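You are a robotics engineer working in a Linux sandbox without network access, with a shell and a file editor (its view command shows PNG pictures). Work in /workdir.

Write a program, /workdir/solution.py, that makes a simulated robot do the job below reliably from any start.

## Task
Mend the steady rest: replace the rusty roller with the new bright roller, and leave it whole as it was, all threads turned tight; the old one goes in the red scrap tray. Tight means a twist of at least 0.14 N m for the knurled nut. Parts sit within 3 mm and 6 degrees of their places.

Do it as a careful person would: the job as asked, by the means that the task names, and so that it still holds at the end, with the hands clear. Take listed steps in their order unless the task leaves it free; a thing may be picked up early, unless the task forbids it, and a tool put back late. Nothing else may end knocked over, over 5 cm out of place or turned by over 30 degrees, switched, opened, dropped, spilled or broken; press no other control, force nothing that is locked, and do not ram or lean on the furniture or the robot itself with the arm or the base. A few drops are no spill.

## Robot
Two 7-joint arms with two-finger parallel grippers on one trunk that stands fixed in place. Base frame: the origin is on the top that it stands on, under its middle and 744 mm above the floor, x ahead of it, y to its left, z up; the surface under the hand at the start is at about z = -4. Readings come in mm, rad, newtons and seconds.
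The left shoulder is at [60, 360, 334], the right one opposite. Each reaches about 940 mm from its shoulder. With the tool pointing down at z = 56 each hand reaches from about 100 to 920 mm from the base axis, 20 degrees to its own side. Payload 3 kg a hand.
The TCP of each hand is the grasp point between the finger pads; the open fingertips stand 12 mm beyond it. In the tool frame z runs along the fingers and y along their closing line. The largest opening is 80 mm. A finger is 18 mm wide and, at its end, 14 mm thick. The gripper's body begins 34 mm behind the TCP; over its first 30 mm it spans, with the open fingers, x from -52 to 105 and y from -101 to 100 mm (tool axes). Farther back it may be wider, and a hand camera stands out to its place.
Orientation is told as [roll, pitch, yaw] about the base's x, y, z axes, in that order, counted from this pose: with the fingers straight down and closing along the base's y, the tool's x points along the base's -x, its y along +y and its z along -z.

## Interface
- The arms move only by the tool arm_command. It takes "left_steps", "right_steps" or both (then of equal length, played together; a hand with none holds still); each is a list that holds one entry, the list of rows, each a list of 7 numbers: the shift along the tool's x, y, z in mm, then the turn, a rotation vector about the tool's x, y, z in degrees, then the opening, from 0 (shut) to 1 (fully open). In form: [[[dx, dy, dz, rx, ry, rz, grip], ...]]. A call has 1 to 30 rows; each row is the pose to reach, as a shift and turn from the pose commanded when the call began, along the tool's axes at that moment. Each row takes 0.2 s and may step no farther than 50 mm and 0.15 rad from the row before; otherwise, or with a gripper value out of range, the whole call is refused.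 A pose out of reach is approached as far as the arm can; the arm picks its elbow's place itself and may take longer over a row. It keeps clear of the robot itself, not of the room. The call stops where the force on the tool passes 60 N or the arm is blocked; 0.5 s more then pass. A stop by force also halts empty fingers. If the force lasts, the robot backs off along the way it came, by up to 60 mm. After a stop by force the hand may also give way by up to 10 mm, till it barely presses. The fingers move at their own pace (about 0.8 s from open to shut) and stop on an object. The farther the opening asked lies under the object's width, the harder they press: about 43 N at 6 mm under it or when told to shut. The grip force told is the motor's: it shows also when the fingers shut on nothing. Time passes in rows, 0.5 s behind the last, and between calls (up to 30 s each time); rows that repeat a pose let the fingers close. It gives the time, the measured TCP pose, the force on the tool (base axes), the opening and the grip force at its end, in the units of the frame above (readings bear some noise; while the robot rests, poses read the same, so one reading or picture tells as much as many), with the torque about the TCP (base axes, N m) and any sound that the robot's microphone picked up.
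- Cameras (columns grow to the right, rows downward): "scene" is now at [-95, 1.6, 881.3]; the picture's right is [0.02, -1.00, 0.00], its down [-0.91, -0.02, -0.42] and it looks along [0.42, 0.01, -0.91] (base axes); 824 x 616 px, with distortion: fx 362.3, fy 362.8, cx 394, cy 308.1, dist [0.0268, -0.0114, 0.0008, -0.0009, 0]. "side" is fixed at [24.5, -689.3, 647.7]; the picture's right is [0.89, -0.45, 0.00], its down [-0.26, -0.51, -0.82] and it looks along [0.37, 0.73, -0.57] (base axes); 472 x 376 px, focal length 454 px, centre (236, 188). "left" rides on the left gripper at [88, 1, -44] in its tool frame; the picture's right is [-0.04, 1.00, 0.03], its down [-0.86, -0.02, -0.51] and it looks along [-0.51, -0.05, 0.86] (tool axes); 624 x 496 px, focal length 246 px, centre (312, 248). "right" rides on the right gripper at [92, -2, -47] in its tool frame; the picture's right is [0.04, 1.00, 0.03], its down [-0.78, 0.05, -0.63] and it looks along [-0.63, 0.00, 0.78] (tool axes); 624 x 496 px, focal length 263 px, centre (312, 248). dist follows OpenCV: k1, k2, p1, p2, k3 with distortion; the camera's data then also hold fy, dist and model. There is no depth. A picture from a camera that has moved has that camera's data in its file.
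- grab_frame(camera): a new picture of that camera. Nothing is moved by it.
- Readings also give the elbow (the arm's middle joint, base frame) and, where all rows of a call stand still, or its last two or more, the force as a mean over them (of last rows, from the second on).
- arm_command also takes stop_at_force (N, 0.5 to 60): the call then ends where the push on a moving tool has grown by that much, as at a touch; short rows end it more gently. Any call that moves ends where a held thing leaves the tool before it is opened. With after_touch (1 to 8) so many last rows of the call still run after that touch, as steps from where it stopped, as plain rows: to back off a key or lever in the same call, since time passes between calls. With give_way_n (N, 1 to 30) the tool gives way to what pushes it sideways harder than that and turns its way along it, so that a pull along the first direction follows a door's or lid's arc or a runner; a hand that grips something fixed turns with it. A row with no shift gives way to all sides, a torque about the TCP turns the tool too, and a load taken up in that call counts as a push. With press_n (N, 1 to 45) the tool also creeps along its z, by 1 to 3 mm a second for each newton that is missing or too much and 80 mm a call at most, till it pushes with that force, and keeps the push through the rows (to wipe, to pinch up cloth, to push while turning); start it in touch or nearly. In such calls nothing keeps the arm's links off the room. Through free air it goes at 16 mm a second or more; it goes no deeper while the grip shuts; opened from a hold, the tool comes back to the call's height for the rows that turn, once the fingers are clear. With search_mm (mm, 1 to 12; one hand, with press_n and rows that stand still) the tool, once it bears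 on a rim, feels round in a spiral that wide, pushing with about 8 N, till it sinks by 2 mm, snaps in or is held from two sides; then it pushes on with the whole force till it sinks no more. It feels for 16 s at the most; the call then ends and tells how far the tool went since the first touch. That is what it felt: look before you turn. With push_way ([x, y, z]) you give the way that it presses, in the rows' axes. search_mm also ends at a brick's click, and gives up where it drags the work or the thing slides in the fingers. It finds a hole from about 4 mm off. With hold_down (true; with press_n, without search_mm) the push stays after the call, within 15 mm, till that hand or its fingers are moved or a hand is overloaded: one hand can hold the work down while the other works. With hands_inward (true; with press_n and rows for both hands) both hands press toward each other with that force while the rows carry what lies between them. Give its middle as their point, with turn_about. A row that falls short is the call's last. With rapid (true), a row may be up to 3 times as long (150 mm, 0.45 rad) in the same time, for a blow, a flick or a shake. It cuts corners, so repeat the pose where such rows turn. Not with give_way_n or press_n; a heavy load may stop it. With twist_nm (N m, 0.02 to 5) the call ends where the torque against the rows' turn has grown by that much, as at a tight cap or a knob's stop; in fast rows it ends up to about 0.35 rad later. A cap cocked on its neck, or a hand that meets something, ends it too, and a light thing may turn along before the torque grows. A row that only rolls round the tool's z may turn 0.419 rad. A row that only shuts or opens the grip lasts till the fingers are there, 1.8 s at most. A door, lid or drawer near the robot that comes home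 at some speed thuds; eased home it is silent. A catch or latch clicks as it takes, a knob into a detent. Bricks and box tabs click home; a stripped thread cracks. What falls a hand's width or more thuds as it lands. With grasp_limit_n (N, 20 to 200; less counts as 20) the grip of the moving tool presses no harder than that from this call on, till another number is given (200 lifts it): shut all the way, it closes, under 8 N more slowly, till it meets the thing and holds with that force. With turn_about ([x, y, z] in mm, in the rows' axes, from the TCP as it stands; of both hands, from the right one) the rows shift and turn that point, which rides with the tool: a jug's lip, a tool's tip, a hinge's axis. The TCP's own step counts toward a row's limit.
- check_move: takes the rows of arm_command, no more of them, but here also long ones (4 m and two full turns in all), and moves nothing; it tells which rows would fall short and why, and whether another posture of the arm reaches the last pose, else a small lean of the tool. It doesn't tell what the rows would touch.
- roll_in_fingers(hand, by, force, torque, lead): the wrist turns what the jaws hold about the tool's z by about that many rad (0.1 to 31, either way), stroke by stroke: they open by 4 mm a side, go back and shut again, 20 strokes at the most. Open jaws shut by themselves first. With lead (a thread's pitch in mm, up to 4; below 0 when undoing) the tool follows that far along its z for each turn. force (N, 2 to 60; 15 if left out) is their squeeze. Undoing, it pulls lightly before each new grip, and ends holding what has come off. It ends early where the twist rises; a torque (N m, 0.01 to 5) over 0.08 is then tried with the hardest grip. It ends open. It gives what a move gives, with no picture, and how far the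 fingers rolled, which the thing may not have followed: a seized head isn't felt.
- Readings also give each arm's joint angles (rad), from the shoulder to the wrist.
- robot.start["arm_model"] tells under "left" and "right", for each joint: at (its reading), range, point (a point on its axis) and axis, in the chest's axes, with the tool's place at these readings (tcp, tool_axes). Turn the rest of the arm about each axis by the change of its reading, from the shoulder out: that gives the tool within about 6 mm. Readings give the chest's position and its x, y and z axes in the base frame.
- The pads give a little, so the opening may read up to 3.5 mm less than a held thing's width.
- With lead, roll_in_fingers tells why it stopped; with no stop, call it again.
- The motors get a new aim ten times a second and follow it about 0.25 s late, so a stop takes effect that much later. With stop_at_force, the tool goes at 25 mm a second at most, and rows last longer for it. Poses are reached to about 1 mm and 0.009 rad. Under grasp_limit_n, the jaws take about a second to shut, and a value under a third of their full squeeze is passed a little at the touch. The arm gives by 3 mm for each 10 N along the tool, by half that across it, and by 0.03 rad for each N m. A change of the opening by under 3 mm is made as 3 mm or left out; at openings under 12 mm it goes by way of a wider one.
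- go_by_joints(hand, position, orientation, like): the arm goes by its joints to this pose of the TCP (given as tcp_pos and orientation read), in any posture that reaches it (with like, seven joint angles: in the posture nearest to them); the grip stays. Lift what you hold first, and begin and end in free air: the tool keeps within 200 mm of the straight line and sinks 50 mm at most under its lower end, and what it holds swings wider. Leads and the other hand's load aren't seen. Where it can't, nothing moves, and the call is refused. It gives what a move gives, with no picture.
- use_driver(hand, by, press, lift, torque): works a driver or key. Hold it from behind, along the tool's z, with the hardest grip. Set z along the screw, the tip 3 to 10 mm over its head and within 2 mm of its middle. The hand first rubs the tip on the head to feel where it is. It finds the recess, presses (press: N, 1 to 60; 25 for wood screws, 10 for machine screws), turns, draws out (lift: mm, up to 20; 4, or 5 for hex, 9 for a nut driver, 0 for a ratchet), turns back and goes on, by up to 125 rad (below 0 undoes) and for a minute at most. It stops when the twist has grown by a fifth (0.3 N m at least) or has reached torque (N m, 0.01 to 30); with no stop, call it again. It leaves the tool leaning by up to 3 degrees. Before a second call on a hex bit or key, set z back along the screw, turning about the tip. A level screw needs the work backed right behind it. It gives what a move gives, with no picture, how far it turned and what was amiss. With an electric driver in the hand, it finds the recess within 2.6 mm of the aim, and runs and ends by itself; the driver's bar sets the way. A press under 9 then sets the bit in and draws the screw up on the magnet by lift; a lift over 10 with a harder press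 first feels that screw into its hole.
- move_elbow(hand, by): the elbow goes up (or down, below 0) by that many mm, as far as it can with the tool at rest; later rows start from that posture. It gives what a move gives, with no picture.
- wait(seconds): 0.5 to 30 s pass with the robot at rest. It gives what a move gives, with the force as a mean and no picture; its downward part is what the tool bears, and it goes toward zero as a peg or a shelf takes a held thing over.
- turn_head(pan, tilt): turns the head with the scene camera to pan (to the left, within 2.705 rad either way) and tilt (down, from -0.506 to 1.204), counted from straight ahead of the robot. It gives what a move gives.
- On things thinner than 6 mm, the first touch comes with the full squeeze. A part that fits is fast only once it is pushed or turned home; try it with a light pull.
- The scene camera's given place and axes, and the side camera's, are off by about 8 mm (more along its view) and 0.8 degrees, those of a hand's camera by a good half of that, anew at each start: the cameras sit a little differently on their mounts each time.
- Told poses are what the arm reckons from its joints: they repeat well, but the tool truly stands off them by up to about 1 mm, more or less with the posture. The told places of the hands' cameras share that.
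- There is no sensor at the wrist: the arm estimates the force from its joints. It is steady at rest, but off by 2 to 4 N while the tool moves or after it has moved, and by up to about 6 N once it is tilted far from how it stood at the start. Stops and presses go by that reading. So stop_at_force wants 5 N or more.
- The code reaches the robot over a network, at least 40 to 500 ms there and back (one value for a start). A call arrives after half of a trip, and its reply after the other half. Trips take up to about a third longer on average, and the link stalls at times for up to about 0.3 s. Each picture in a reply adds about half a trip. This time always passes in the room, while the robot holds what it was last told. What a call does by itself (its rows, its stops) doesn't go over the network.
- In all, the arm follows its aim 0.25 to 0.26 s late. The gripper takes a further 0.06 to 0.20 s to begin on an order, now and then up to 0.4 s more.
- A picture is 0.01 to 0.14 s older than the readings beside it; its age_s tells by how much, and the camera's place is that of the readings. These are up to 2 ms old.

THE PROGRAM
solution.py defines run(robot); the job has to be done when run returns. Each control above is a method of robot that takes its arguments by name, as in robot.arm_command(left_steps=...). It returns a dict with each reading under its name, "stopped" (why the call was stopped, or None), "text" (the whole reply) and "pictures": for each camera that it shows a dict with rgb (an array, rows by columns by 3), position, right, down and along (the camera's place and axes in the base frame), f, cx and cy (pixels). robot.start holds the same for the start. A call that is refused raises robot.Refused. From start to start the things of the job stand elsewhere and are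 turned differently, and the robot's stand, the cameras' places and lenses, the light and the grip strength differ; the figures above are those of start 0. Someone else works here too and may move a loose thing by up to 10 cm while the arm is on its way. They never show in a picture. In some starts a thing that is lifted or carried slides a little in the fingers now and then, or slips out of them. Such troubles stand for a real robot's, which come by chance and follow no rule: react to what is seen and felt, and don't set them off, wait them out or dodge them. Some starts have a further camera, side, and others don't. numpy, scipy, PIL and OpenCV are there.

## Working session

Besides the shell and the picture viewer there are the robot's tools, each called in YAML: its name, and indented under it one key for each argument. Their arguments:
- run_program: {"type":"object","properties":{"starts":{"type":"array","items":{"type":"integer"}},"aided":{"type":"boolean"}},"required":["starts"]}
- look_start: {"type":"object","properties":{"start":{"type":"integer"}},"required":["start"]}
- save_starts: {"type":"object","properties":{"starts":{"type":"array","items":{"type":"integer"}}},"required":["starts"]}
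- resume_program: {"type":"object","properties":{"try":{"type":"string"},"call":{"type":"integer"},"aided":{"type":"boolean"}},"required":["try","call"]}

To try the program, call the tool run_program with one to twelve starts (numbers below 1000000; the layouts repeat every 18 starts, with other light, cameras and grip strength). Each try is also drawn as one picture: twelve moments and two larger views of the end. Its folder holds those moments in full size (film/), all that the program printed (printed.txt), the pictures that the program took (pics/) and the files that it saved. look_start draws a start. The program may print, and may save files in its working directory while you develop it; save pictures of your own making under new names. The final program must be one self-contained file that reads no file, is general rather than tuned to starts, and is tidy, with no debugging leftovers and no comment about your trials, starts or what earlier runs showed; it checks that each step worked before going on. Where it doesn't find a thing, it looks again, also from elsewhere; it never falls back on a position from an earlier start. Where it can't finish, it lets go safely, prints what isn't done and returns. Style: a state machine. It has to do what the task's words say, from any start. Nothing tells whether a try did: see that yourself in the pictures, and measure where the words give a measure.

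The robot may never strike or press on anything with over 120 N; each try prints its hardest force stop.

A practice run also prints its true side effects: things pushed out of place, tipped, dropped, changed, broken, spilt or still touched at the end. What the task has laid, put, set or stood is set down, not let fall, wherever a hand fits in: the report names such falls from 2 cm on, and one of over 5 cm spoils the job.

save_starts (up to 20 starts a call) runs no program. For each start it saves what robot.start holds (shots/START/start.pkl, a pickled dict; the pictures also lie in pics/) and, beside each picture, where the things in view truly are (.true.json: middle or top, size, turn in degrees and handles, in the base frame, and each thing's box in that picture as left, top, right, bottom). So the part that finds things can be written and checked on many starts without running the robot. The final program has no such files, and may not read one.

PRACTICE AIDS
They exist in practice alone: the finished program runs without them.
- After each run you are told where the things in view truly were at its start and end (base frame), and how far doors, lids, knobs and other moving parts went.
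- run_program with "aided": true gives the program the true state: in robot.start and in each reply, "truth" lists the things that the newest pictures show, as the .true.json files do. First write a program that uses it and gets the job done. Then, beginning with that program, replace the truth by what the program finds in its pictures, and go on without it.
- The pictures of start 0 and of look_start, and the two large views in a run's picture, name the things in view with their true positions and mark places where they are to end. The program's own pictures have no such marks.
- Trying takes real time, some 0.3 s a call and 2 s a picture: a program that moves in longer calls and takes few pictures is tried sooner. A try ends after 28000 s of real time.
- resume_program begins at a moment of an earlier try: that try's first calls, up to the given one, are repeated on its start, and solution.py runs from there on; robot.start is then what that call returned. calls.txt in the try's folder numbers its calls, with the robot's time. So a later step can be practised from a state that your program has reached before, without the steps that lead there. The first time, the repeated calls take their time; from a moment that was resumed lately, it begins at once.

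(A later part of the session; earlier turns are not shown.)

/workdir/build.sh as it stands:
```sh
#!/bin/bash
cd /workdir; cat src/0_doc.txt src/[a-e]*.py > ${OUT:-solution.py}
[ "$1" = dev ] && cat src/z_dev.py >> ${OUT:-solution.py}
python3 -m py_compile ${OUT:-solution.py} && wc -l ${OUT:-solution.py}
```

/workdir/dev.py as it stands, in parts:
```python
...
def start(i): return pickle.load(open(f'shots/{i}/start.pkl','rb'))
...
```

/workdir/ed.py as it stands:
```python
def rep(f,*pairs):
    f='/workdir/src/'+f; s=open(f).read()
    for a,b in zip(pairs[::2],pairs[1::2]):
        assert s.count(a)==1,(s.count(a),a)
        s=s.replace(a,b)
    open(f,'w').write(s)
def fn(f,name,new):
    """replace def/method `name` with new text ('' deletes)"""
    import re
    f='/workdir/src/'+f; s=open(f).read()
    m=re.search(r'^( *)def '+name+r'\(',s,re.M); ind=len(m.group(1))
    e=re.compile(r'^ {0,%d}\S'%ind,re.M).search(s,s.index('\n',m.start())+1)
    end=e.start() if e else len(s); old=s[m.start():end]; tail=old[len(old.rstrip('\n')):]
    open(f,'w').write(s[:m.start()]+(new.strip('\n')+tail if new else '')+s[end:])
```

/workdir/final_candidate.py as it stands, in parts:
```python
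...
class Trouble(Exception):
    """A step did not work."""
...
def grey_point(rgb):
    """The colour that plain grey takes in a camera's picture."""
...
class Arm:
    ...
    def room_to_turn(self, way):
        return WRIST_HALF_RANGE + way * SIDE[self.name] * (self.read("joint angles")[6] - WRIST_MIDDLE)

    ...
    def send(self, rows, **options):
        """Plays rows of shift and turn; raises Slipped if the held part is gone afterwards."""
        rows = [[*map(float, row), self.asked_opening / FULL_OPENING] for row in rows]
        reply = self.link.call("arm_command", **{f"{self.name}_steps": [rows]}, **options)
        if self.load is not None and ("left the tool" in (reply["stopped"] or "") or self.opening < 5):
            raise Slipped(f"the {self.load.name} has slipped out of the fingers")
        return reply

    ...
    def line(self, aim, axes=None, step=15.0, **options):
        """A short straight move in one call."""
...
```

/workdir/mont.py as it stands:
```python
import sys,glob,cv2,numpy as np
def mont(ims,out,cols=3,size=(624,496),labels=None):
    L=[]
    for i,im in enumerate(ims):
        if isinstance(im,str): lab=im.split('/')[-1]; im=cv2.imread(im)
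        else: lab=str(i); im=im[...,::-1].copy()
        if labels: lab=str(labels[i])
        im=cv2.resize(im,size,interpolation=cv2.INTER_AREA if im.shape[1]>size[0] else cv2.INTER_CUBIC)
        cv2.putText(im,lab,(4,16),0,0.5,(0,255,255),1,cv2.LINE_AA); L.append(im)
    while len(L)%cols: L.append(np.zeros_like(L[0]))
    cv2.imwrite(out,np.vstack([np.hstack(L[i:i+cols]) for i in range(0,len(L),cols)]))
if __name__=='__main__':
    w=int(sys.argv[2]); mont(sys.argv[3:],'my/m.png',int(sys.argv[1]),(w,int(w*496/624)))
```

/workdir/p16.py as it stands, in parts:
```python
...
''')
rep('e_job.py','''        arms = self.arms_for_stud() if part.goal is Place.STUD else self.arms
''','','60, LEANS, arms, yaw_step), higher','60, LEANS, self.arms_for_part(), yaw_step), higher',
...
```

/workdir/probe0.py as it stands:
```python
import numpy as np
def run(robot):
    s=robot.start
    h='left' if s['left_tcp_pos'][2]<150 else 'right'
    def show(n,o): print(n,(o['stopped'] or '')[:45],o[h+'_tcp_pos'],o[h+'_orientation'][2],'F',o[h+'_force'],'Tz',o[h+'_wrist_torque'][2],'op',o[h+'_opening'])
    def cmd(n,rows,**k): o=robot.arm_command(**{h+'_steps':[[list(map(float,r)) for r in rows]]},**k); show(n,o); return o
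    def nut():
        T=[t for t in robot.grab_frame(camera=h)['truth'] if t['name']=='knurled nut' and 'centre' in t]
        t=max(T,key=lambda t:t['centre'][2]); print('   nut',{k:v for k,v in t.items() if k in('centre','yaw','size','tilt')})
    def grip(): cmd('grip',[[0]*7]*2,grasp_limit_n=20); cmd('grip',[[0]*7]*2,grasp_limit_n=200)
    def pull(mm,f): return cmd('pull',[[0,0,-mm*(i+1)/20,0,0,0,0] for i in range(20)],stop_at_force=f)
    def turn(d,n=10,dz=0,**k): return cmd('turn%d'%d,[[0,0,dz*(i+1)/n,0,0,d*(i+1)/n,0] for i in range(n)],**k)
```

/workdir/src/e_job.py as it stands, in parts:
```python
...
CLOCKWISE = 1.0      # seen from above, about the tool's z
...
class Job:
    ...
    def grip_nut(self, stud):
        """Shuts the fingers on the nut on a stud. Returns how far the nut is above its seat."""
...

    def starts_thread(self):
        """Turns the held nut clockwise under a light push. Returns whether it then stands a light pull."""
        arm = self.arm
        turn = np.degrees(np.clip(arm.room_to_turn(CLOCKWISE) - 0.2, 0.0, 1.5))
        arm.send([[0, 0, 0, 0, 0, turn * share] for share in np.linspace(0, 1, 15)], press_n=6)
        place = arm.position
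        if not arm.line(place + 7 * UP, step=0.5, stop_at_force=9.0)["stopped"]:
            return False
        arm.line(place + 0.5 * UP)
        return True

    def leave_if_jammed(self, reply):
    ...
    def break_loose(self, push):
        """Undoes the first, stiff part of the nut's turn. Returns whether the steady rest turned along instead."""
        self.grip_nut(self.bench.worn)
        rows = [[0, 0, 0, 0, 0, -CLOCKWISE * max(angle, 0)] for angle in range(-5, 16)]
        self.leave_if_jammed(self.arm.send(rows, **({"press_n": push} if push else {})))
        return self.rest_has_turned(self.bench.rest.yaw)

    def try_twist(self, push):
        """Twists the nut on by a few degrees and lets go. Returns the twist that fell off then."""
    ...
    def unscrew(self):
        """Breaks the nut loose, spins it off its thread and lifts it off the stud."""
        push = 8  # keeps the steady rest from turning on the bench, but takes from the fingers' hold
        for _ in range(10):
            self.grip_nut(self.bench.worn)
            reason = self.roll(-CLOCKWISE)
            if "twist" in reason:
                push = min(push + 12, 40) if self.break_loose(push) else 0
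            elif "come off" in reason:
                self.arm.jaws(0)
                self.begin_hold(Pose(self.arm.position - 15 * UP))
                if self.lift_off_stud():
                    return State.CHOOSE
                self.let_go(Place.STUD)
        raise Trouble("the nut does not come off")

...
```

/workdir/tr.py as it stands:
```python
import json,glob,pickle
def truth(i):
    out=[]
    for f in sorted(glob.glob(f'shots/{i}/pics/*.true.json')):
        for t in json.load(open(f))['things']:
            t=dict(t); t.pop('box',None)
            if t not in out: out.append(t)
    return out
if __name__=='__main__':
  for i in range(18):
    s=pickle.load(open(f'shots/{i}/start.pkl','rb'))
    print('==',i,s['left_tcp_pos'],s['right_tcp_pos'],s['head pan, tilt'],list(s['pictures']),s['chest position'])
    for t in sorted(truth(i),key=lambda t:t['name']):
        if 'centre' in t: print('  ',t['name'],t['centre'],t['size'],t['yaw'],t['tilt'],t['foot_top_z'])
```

```bash
cd /workdir; cat probe0.py > solution.py; cat >> solution.py <<'E'
    def back(o,z0): cmd('back',[[0,0,(o[h+'_tcp_pos'][2]-z0)*(i+1)/10,0,0,0,0] for i in range(10)],stop_at_force=8)
    def opn(): cmd('open',[[0]*6+[.5]]*2)
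    def roll():
        o=robot.roll_in_fingers(hand=h,by=-31,force=30,torque=0.08,lead=-1.3); show('roll',o); print([l for l in o['text'].split('\n') if 'rolled' in l]); return o
    z0=s[h+'_tcp_pos'][2]
    grip()
    for i in range(3): turn(-5)
    nut(); o=pull(7,9); nut(); back(o,z0); opn(); grip()
    turn(-15,20,press_n=8); nut(); opn(); grip(); o=pull(7,9); nut(); back(o,z0); opn(); grip()
    turn(12,20,press_n=6); nut(); opn(); grip(); o=pull(7,9); nut(); back(o,z0+.5)
    o=roll(); nut()
    if 'come off' not in (o['stopped'] or ''): grip(); pull(7,9); nut()
E
```

```text
(no output)
```

resume_program:
  try: "034_start3602"
  call: 93
  aided: true

```text
start 3602: the program ran to its end; ended at 462 s after 33 calls; force stops 0; side effects: sr nut1 is still touched; picture: runs/038_start3602/film.png
truly, at the start (base frame, mm): bright roller middle [207.0, 0.0, 39.0], turned -88.0 degrees; thrust collar middle [207.0, 0.0, 54.0], turned -88.0 degrees; bright roller middle [164.0, 143.0, 3.0], turned 95.0 degrees; thrust collar middle [284.0, -42.0, 54.0], turned -88.0 degrees; bright roller middle [281.0, 45.0, 39.0], turned -88.0 degrees; thrust collar middle [281.0, 45.0, 54.0], turned -88.0 degrees; knurled nut middle [207.0, 0.0, 67.0], turned -88.0 degrees; knurled nut middle [284.0, -42.0, 68.0], turned 100.0 degrees; knurled nut middle [281.0, 45.0, 67.0], turned -88.0 degrees; rusty roller middle [284.0, -42.0, 39.0], turned -88.0 degrees; red scrap tray top [218.0, -314.0, -2.0], turned -90.0 degrees; leaflet middle [563.0, 1.0, 126.0], turned -84.0 degrees; oilstone middle [571.0, -456.0, 4.0], turned -49.0 degrees; marker pen middle [505.0, 399.0, 2.0], turned -95.0 degrees; steady rest middle [254.0, 1.0, 32.0], turned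 -88.0 degrees
truly, at the end (base frame, mm): bright roller middle [206.0, 0.0, 39.0], turned -88.0 degrees; thrust collar middle [207.0, 0.0, 54.0], turned -88.0 degrees; bright roller middle [164.0, 143.0, 3.0], turned 95.0 degrees; thrust collar middle [283.0, -41.0, 54.0], turned -88.0 degrees; thrust collar middle [281.0, 46.0, 54.0], turned -88.0 degrees; knurled nut middle [207.0, 0.0, 67.0], turned -88.0 degrees; knurled nut middle [283.0, -41.0, 81.0], turned -98.0 degrees; knurled nut middle [281.0, 46.0, 67.0], turned -88.0 degrees; rusty roller middle [283.0, -41.0, 39.0], turned -88.0 degrees; red scrap tray top [218.0, -314.0, -2.0], turned -90.0 degrees; steady rest middle [254.0, 2.0, 32.0], turned -88.0 degrees; leaflet middle [563.0, 1.0, 126.0], turned -84.0 degrees; red scrap tray middle [218.0, -314.0, 9.0], turned -90.0 degrees
1.243 F [-0.7, -1.2, 1.3] Tz -0.03 op 24.7
turn-5  [282.9, -41.3, 82.8] -1.174 F [0.7, -0.3, 1.3] Tz -0.42 op 24.5
turn-5  [283.1, -41.6, 82.8] -1.091 F [0.2, -0.7, 0.5] Tz -0.54 op 24.7
turn-5  [283.0, -41.4, 82.8] -1.004 F [-0.4, -0.5, 0.6] Tz -0.72 op 24.7
   nut {'centre': [283.0, -41.0, 76.0], 'size': [26.0, 26.0, 14.0], 'yaw': 142.0, 'tilt': 0}
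pull  [283.3, -41.8, 89.5] -0.986 F [0.2, -0.1, -1.0] Tz 0.02 op 24.7
   nut {'centre': [283.0, -41.0, 83.0], 'size': [26.0, 26.0, 14.0], 'yaw': 143.0, 'tilt': 0}
back stopped in row 10 (left hand): the force on t [283.0, -41.3, 82.9] -0.986 F [0.0, 0.4, 0.2] Tz -0.04 op 24.7
open  [283.0, -41.2, 82.8] -0.986 F [0.0, 0.0, 0.2] Tz -0.04 op 39.6
grip  [283.0, -41.3, 82.8] -0.984 F [-0.3, 0.1, 0.2] Tz -0.02 op 25.0
grip  [283.0, -41.3, 82.8] -0.984 F [-0.1, 0.0, 0.2] Tz -0.02 op 24.7
turn-15  [283.5, -41.7, 82.6] -0.742 F [2.7, 1.5, 6.8] Tz -0.82 op 24.7
   nut {'centre': [283.0, -41.0, 76.0], 'size': [26.0, 26.0, 14.0], 'yaw': 143.0, 'tilt': 0}
open  [283.5, -41.7, 82.5] -0.744 F [-1.1, 0.6, -0.2] Tz -0.1 op 39.6
grip  [283.5, -41.7, 82.5] -0.744 F [-0.9, 0.8, -0.1] Tz -0.1 op 25.2
grip  [283.5, -41.7, 82.5] -0.742 F [-0.8, 0.9, -0.1] Tz -0.09 op 24.7
pull  [283.0, -41.6, 86.3] -0.719 F [-0.7, 0.4, -0.4] Tz -0.04 op 24.7
   nut {'centre': [283.0, -41.0, 80.0], 'size': [26.0, 26.0, 14.0], 'yaw': 144.0, 'tilt': 0}
back  [283.1, -41.8, 82.7] -0.719 F [-1.1, 0.6, 1.0] Tz -0.02 op 24.7
open  [283.1, -41.8, 82.6] -0.719 F [-1.0, 0.5, 1.4] Tz -0.03 op 39.6
grip  [283.1, -41.9, 82.6] -0.721 F [-1.1, 0.7, 1.6] Tz -0.03 op 25.2
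grip  [283.1, -41.9, 82.6] -0.719 F [-1.0, 0.6, 1.5] Tz -0.03 op 24.7
turn12  [283.3, -42.0, 82.6] -0.925 F [-0.7, 0.4, 7.7] Tz 0.14 op 24.7
   nut {'centre': [283.0, -41.0, 76.0], 'size': [26.0, 26.0, 14.0], 'yaw': 132.0, 'tilt': 0}
open  [283.4, -41.9, 82.6] -0.927 F [-1.0, -0.6, -0.1] Tz 0.04 op 39.6
grip  [283.5, -41.9, 82.5] -0.927 F [-1.0, -0.7, -0.2] Tz 0.04 op 25.2
grip  [283.5, -41.9, 82.5] -0.927 F [-1.1, -0.6, 0.0] Tz 0.04 op 24.7
pull  [283.6, -41.4, 86.7] -0.927 F [-1.3, 0.6, -1.2] Tz 0.0 op 24.7
   nut {'centre': [283.0, -41.0, 80.0], 'size': [26.0, 26.0, 14.0], 'yaw': 132.0, 'tilt': 0}
back  [283.3, -41.5, 83.7] -0.927 F [-0.4, 0.4, -1.2] Tz 0.02 op 24.7
roll it has come off its thread and is still held [282.9, -40.8, 87.9] 1.347 F [0.1, 1.0, -0.2] Tz -0.01 op 25.0
['fingers rolled: -2.269']
   nut {'centre': [283.0, -42.0, 81.0], 'size': [26.0, 26.0, 14.0], 'yaw': -98.0, 'tilt': 1}
```

```bash
cd /workdir && cat > p17.py <<'E'
from ed import *
rep('e_job.py','''    def starts_thread(self):
        """Turns the held nut clockwise under a light push. Returns whether it then stands a light pull."""
        arm = self.arm
        turn = np.degrees(np.clip(arm.room_to_turn(CLOCKWISE) - 0.2, 0.0, 1.5))
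        arm.send([[0, 0, 0, 0, 0, turn * share] for share in np.linspace(0, 1, 15)], press_n=6)
        place = arm.position
        if not arm.line(place + 7 * UP, step=0.5, stop_at_force=9.0)["stopped"]:
            return False
        arm.line(place + 0.5 * UP)
        return True
''','''    def stands_pull(self):
        """Pulls lightly at the nut in the fingers. Returns whether its thread holds it."""
        arm, place = self.arm, self.arm.position
        if not arm.line(place + 7 * UP, step=0.5, stop_at_force=9.0)["stopped"]:
            return False
        arm.line(place + 0.5 * UP)
        return True

    def starts_thread(self):
        """Turns the held nut clockwise under a light push. Returns whether the thread has caught."""
        turn = np.degrees(np.clip(self.arm.room_to_turn(CLOCKWISE) - 0.2, 0.0, 1.5))
        self.arm.send([[0, 0, 0, 0, 0, turn * share] for share in np.linspace(0, 1, 15)], press_n=6)
        return self.stands_pull()
''','''turned along instead."""
        self.grip_nut(self.bench.worn)
''','''turned along instead."""
''','''        """Breaks the nut loose, spins it off its thread and lifts it off the stud."""
''','''        """Breaks the nut loose, spins it to the end of its thread and lifts it off the stud."""
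        bench = self.bench
''','''            self.grip_nut(self.bench.worn)
            reason = self.roll(-CLOCKWISE)
            if "twist" in reason:
                push = min(push + 12, 40) if self.break_loose(push) else 0
            elif "come off" in reason:
''','''            self.grip_nut(bench.worn)
            reason = self.roll(-CLOCKWISE)
            free = "come off" in reason
            if "twist" in reason:
                at_end = self.grip_nut(bench.worn) > bench.scale * (THREAD_START - NUT.seat) - 3
                free = at_end and not self.stands_pull()
                if not free:
                    push = min(push + 12, 40) if self.break_loose(push) else 0
            if free:
''','''        raise Trouble("the nut does not come off")''','''        self.setbacks += 2
        raise Trouble("the nut does not come off")''')
E
python3 p17.py && ./build.sh dev; grep -n -A26 "def unscrew" src/e_job.py
```

```text
1606 solution.py
494:    def unscrew(self):
495-        """Breaks the nut loose, spins it to the end of its thread and lifts it off the stud."""
496-        bench = self.bench
497-        push = 8  # keeps the steady rest from turning on the bench, but takes from the fingers' hold
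498-        for _ in range(10):
499-            self.grip_nut(bench.worn)
500-            reason = self.roll(-CLOCKWISE)
501-            free = "come off" in reason
502-            if "twist" in reason:
503-                at_end = self.grip_nut(bench.worn) > bench.scale * (THREAD_START - NUT.seat) - 3
504-                free = at_end and not self.stands_pull()
505-                if not free:
506-                    push = min(push + 12, 40) if self.break_loose(push) else 0
507-            if free:
508-                self.arm.jaws(0)
509-                self.begin_hold(Pose(self.arm.position - 15 * UP))
510-                if self.lift_off_stud():
511-                    return State.CHOOSE
512-                self.let_go(Place.STUD)
513-        self.setbacks += 2
514-        raise Trouble("the nut does not come off")
515-
516-    def pick_up(self):
517-        """Takes the part off the stud or up from where it lies, looking at it again on the way down."""
518-        bench, part = self.bench, self.part
519-        axes, higher = self.hover_over_part() if part.place is Place.LOOSE else (self.hover_over_stud(part.kind), 0.0)
520-        self.arm.jaws(self.wide(part.kind))
```

resume_program:
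  try: "034_start3602"
  call: 93

```text
start 3602: the program ran to its end; ended at 404 s after 5 calls; force stops 0; side effects: none; picture: runs/039_start3602/film.png
truly, at the start (base frame, mm): bright roller middle [207.0, 0.0, 39.0], turned -88.0 degrees; thrust collar middle [207.0, 0.0, 54.0], turned -88.0 degrees; bright roller middle [164.0, 143.0, 3.0], turned 95.0 degrees; thrust collar middle [284.0, -42.0, 54.0], turned -88.0 degrees; bright roller middle [281.0, 45.0, 39.0], turned -88.0 degrees; thrust collar middle [281.0, 45.0, 54.0], turned -88.0 degrees; knurled nut middle [207.0, 0.0, 67.0], turned -88.0 degrees; knurled nut middle [284.0, -42.0, 68.0], turned 100.0 degrees; knurled nut middle [281.0, 45.0, 67.0], turned -88.0 degrees; rusty roller middle [284.0, -42.0, 39.0], turned -88.0 degrees; red scrap tray top [218.0, -314.0, -2.0], turned -90.0 degrees; leaflet middle [563.0, 1.0, 126.0], turned -84.0 degrees; oilstone middle [571.0, -456.0, 4.0], turned -49.0 degrees; marker pen middle [505.0, 399.0, 2.0], turned -95.0 degrees; steady rest middle [254.0, 1.0, 32.0], turned -88.0 degrees
truly, at the end (base frame, mm): bright roller middle [207.0, 0.0, 39.0], turned -88.0 degrees; thrust collar middle [207.0, 0.0, 54.0], turned -88.0 degrees; bright roller middle [164.0, 143.0, 3.0], turned 95.0 degrees; thrust collar middle [283.0, -41.0, 54.0], turned -88.0 degrees; bright roller middle [281.0, 46.0, 39.0], turned -88.0 degrees; thrust collar middle [281.0, 46.0, 54.0], turned -88.0 degrees; knurled nut middle [207.0, 0.0, 67.0], turned -88.0 degrees; knurled nut middle [283.0, -41.0, 76.0], turned 140.0 degrees; knurled nut middle [281.0, 46.0, 67.0], turned -88.0 degrees; rusty roller middle [283.0, -41.0, 39.0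], turned -88.0 degrees; red scrap tray top [218.0, -314.0, -2.0], turned -90.0 degrees
          ~~~~~~~~~~~~^^^^^^^^^
  File "solution.py", line 969, in picture
    picture = self.link.call("grab_frame", camera=camera)["pictures"][camera]
              ~~~~~~~~~~~~~~^^^^^^^^^^^^^^^^^^^^^^^^^^^^^
  File "solution.py", line 1567, in _logged
    _LOG.append(dict(tag=sys._getframe(3).f_code.co_name,cam=c,pic=p,st={k:v for k,v in self.readings.items() if k not in('pictures','truth','text')},truth=o.get('truth'),mount=job.mounts.get(c),grey=job.greys[c],
                                                                                                                                                                                                        ~~~~~~~~~^^^
KeyError: 'scene'
```

resume_program:
  try: "034_start4513"
  call: 90

```text
start 4513: the program ran to its end; ended at 406 s after 4 calls; force stops 0; side effects: none; picture: runs/040_start4513/film.png
truly, at the start (base frame, mm): bright roller middle [297.0, 49.0, 45.0], turned -97.0 degrees; thrust collar middle [297.0, 49.0, 60.0], turned -97.0 degrees; bright roller middle [318.0, 342.0, 9.0], turned -114.0 degrees; thrust collar middle [365.0, -3.0, 60.0], turned -97.0 degrees; bright roller middle [376.0, 82.0, 45.0], turned -97.0 degrees; thrust collar middle [376.0, 82.0, 60.0], turned -97.0 degrees; knurled nut middle [297.0, 49.0, 72.0], turned -97.0 degrees; knurled nut middle [365.0, -3.0, 72.0], turned -97.0 degrees; knurled nut middle [376.0, 82.0, 72.0], turned -97.0 degrees; rusty roller middle [365.0, -3.0, 45.0], turned -97.0 degrees; red scrap tray top [267.0, -247.0, 4.0], turned -97.0 degrees; leaflet middle [621.0, 58.0, 138.0], turned -97.0 degrees; steady rest middle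 [343.0, 43.0, 38.0], turned -97.0 degrees; marker pen middle [725.0, 450.0, 9.0], turned -10.0 degrees
truly, at the end (base frame, mm): bright roller middle [297.0, 49.0, 45.0], turned -97.0 degrees; thrust collar middle [297.0, 49.0, 60.0], turned -97.0 degrees; bright roller middle [318.0, 342.0, 9.0], turned -114.0 degrees; thrust collar middle [365.0, -3.0, 60.0], turned -97.0 degrees; bright roller middle [376.0, 82.0, 45.0], turned -97.0 degrees; thrust collar middle [376.0, 82.0, 60.0], turned -97.0 degrees; knurled nut middle [297.0, 49.0, 72.0], turned -97.0 degrees; knurled nut middle [365.0, -3.0, 80.0], turned 179.0 degrees; knurled nut middle [376.0, 82.0, 72.0], turned -97.0 degrees; rusty roller middle [365.0, -3.0, 45.0], turned -97.0 degrees; red scrap tray top [267.0, -247.0, 4.0], turned -97.0 degrees; oilstone middle [527.0, -515.0, 11.0], turned 75.0 degrees
          ~~~~~~~~~~~~^^^^^^^^^
  File "solution.py", line 969, in picture
    picture = self.link.call("grab_frame", camera=camera)["pictures"][camera]
              ~~~~~~~~~~~~~~^^^^^^^^^^^^^^^^^^^^^^^^^^^^^
  File "solution.py", line 1567, in _logged
    _LOG.append(dict(tag=sys._getframe(3).f_code.co_name,cam=c,pic=p,st={k:v for k,v in self.readings.items() if k not in('pictures','truth','text')},truth=o.get('truth'),mount=job.mounts.get(c),grey=job.greys[c],
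                                                                                                                                                                                                        ~~~~~~~~~^^^
KeyError: 'scene'
```

```bash
cd /workdir && python3 - <<'E'
from dev import *
G={r:{c:np.asarray(grey_point(cv2.imread(f'runs/034_start{r}/pics/000_{c}.png')[...,::-1])).tolist() for c in('scene','left','right')} for r in(3602,4513)}
open('x_res.py','w').write(f'''
_G={G}
_ji=Job.__init__
def ji(self,robot):
    _ji(self,robot); self.greys={{c:np.array(g,np.float32) for c,g in _G[3602 if robot.start['left_tcp_pos'][2]<150 else 4513].items()}}
Job.__init__=ji
''')
E
./build.sh dev; cat x_res.py >> solution.py
```

```text
1606 solution.py
```

resume_program:
  try: "034_start3602"
  call: 93

```text
start 3602: the program ran to its end; ended at 1302 s after 361 calls; force stops 0; side effects: none; picture: runs/041_start3602/film.png
truly, at the start (base frame, mm): bright roller middle [207.0, 0.0, 39.0], turned -88.0 degrees; thrust collar middle [207.0, 0.0, 54.0], turned -88.0 degrees; bright roller middle [164.0, 143.0, 3.0], turned 95.0 degrees; thrust collar middle [284.0, -42.0, 54.0], turned -88.0 degrees; bright roller middle [281.0, 45.0, 39.0], turned -88.0 degrees; thrust collar middle [281.0, 45.0, 54.0], turned -88.0 degrees; knurled nut middle [207.0, 0.0, 67.0], turned -88.0 degrees; knurled nut middle [284.0, -42.0, 68.0], turned 100.0 degrees; knurled nut middle [281.0, 45.0, 67.0], turned -88.0 degrees; rusty roller middle [284.0, -42.0, 39.0], turned -88.0 degrees; red scrap tray top [218.0, -314.0, -2.0], turned -90.0 degrees; leaflet middle [563.0, 1.0, 126.0], turned -84.0 degrees; oilstone middle [571.0, -456.0, 4.0], turned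 -49.0 degrees; marker pen middle [505.0, 399.0, 2.0], turned -95.0 degrees; steady rest middle [254.0, 1.0, 32.0], turned -88.0 degrees
truly, at the end (base frame, mm): bright roller middle [207.0, 1.0, 39.0], turned -88.0 degrees; thrust collar middle [207.0, 1.0, 54.0], turned -88.0 degrees; bright roller middle [283.0, -41.0, 39.0], turned 72.0 degrees; thrust collar middle [283.0, -40.0, 54.0], turned -111.0 degrees; bright roller middle [281.0, 47.0, 39.0], turned -88.0 degrees; thrust collar middle [281.0, 47.0, 54.0], turned -88.0 degrees; knurled nut middle [207.0, 1.0, 67.0], turned -88.0 degrees; knurled nut middle [283.0, -40.0, 67.0], turned -62.0 degrees; knurled nut middle [281.0, 47.0, 67.0], turned -88.0 degrees; rusty roller middle [218.0, -313.0, 7.0], turned 166.0 degrees; red scrap tray top [218.0, -314.0, -2.0], turned -90.0 degrees
PICK_UP: the collar could not be taken
The nut bears a twist of 0.61 N m.
The nut bears a twist of 0.68 N m.
The nut bears a twist of 0.67 N m.
The steady rest is mended.
```

resume_program:
  try: "034_start4513"
  call: 90

```text
start 4513: the program ran to its end; ended at 1257 s after 364 calls; force stops 0; side effects: none; picture: runs/042_start4513/film.png
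truly, at the start (base frame, mm): bright roller middle [297.0, 49.0, 45.0], turned -97.0 degrees; thrust collar middle [297.0, 49.0, 60.0], turned -97.0 degrees; bright roller middle [318.0, 342.0, 9.0], turned -114.0 degrees; thrust collar middle [365.0, -3.0, 60.0], turned -97.0 degrees; bright roller middle [376.0, 82.0, 45.0], turned -97.0 degrees; thrust collar middle [376.0, 82.0, 60.0], turned -97.0 degrees; knurled nut middle [297.0, 49.0, 72.0], turned -97.0 degrees; knurled nut middle [365.0, -3.0, 72.0], turned -97.0 degrees; knurled nut middle [376.0, 82.0, 72.0], turned -97.0 degrees; rusty roller middle [365.0, -3.0, 45.0], turned -97.0 degrees; red scrap tray top [267.0, -247.0, 4.0], turned -97.0 degrees; leaflet middle [621.0, 58.0, 138.0], turned -97.0 degrees; steady rest middle [343.0, 43.0, 38.0], turned -97.0 degrees; marker pen middle [725.0, 450.0, 9.0], turned -10.0 degrees
truly, at the end (base frame, mm): bright roller middle [297.0, 49.0, 45.0], turned -97.0 degrees; thrust collar middle [297.0, 49.0, 60.0], turned -97.0 degrees; bright roller middle [365.0, -3.0, 45.0], turned -162.0 degrees; thrust collar middle [364.0, -3.0, 60.0], turned -97.0 degrees; bright roller middle [376.0, 82.0, 45.0], turned -97.0 degrees; thrust collar middle [376.0, 82.0, 60.0], turned -97.0 degrees; knurled nut middle [297.0, 49.0, 72.0], turned -97.0 degrees; knurled nut middle [365.0, -3.0, 72.0], turned 27.0 degrees; knurled nut middle [376.0, 82.0, 72.0], turned -97.0 degrees; rusty roller middle [292.0, -232.0, 13.0], turned 178.0 degrees; red scrap tray top [267.0, -247.0, 4.0], turned -97.0 degrees; oilstone middle [527.0, -515.0, 11.0], turned 75.0 degrees
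SCRAP: the rusty roller has slipped out of the fingers
PICK_UP: the new roller has slipped out of the fingers
The nut bears a twist of 0.33 N m.
The nut bears a twist of 0.37 N m.
The nut bears a twist of 0.43 N m.
The steady rest is mended.
```

```bash
cd /workdir && for r in 041_start3602 042_start4513; do awk '/== UNSCREW/{n=1} /== LAY_ASIDE/{if(n)exit} n' runs/$r/trace.txt | grep -E "==|grip_nut|unscrew|stop_at_force': (9|14)|break" | sed -E 's/\[-?0\.[0-9]+, -?0\.[0-9]+, [-0-9.]+\]//' | cut -c1-260; done; ./build.sh; cp solution.py final_candidate.py; awk 'length>120' solution.py; python3 -c "import solution"
```

```text
== UNSCREW nut real 49
   > grip_nut 9.24
  #59 unscrew l t532 [283.4, -42.2, 82.4]  F [-0.7, -0.4, 0.9] Tz 0.04 op 39.4 {'by': -31.0, 'force': 30, 'torque': 0.08, 'lead': -1.33} ['fingers rolled: -0.035', 'strokes: 2', 'stopped: the twist at the wrist rose to the torque asked for']
   > grip_nut 9.26
  #68 line l t544 [283.5, -41.7, 89.7]  F [0.1, -0.8, -0.2] Tz 0.01 op 24.2 {'stop_at_force': 9.0} 
  #70 line l t547 [283.5, -41.4, 101.4]  F [-0.5, -1.1, 0.7] Tz -0.03 op 24.2 {'stop_at_force': 14.0} 
== UNSCREW nut real 48
   > grip_nut 8.35
  #40 unscrew r t494 [365.6, -2.9, 87.1]  F [1.2, -2.3, 0.3] Tz 0.06 op 38.2 {'by': -31.0, 'force': 30, 'torque': 0.08, 'lead': -1.31} ['fingers rolled: -0.052', 'strokes: 2', 'stopped: the twist at the wrist rose to the torque asked for']
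   > grip_nut 8.37
  #49 line r t505 [365.6, -3.3, 93.7]  F [1.6, -2.2, -0.9] Tz 0.01 op 24.2 {'stop_at_force': 9.0} 
  #51 line r t508 [365.6, -3.7, 106.5]  F [1.2, -2.2, -0.8] Tz 0.0 op 24.2 {'stop_at_force': 14.0} 
1551 solution.py
```

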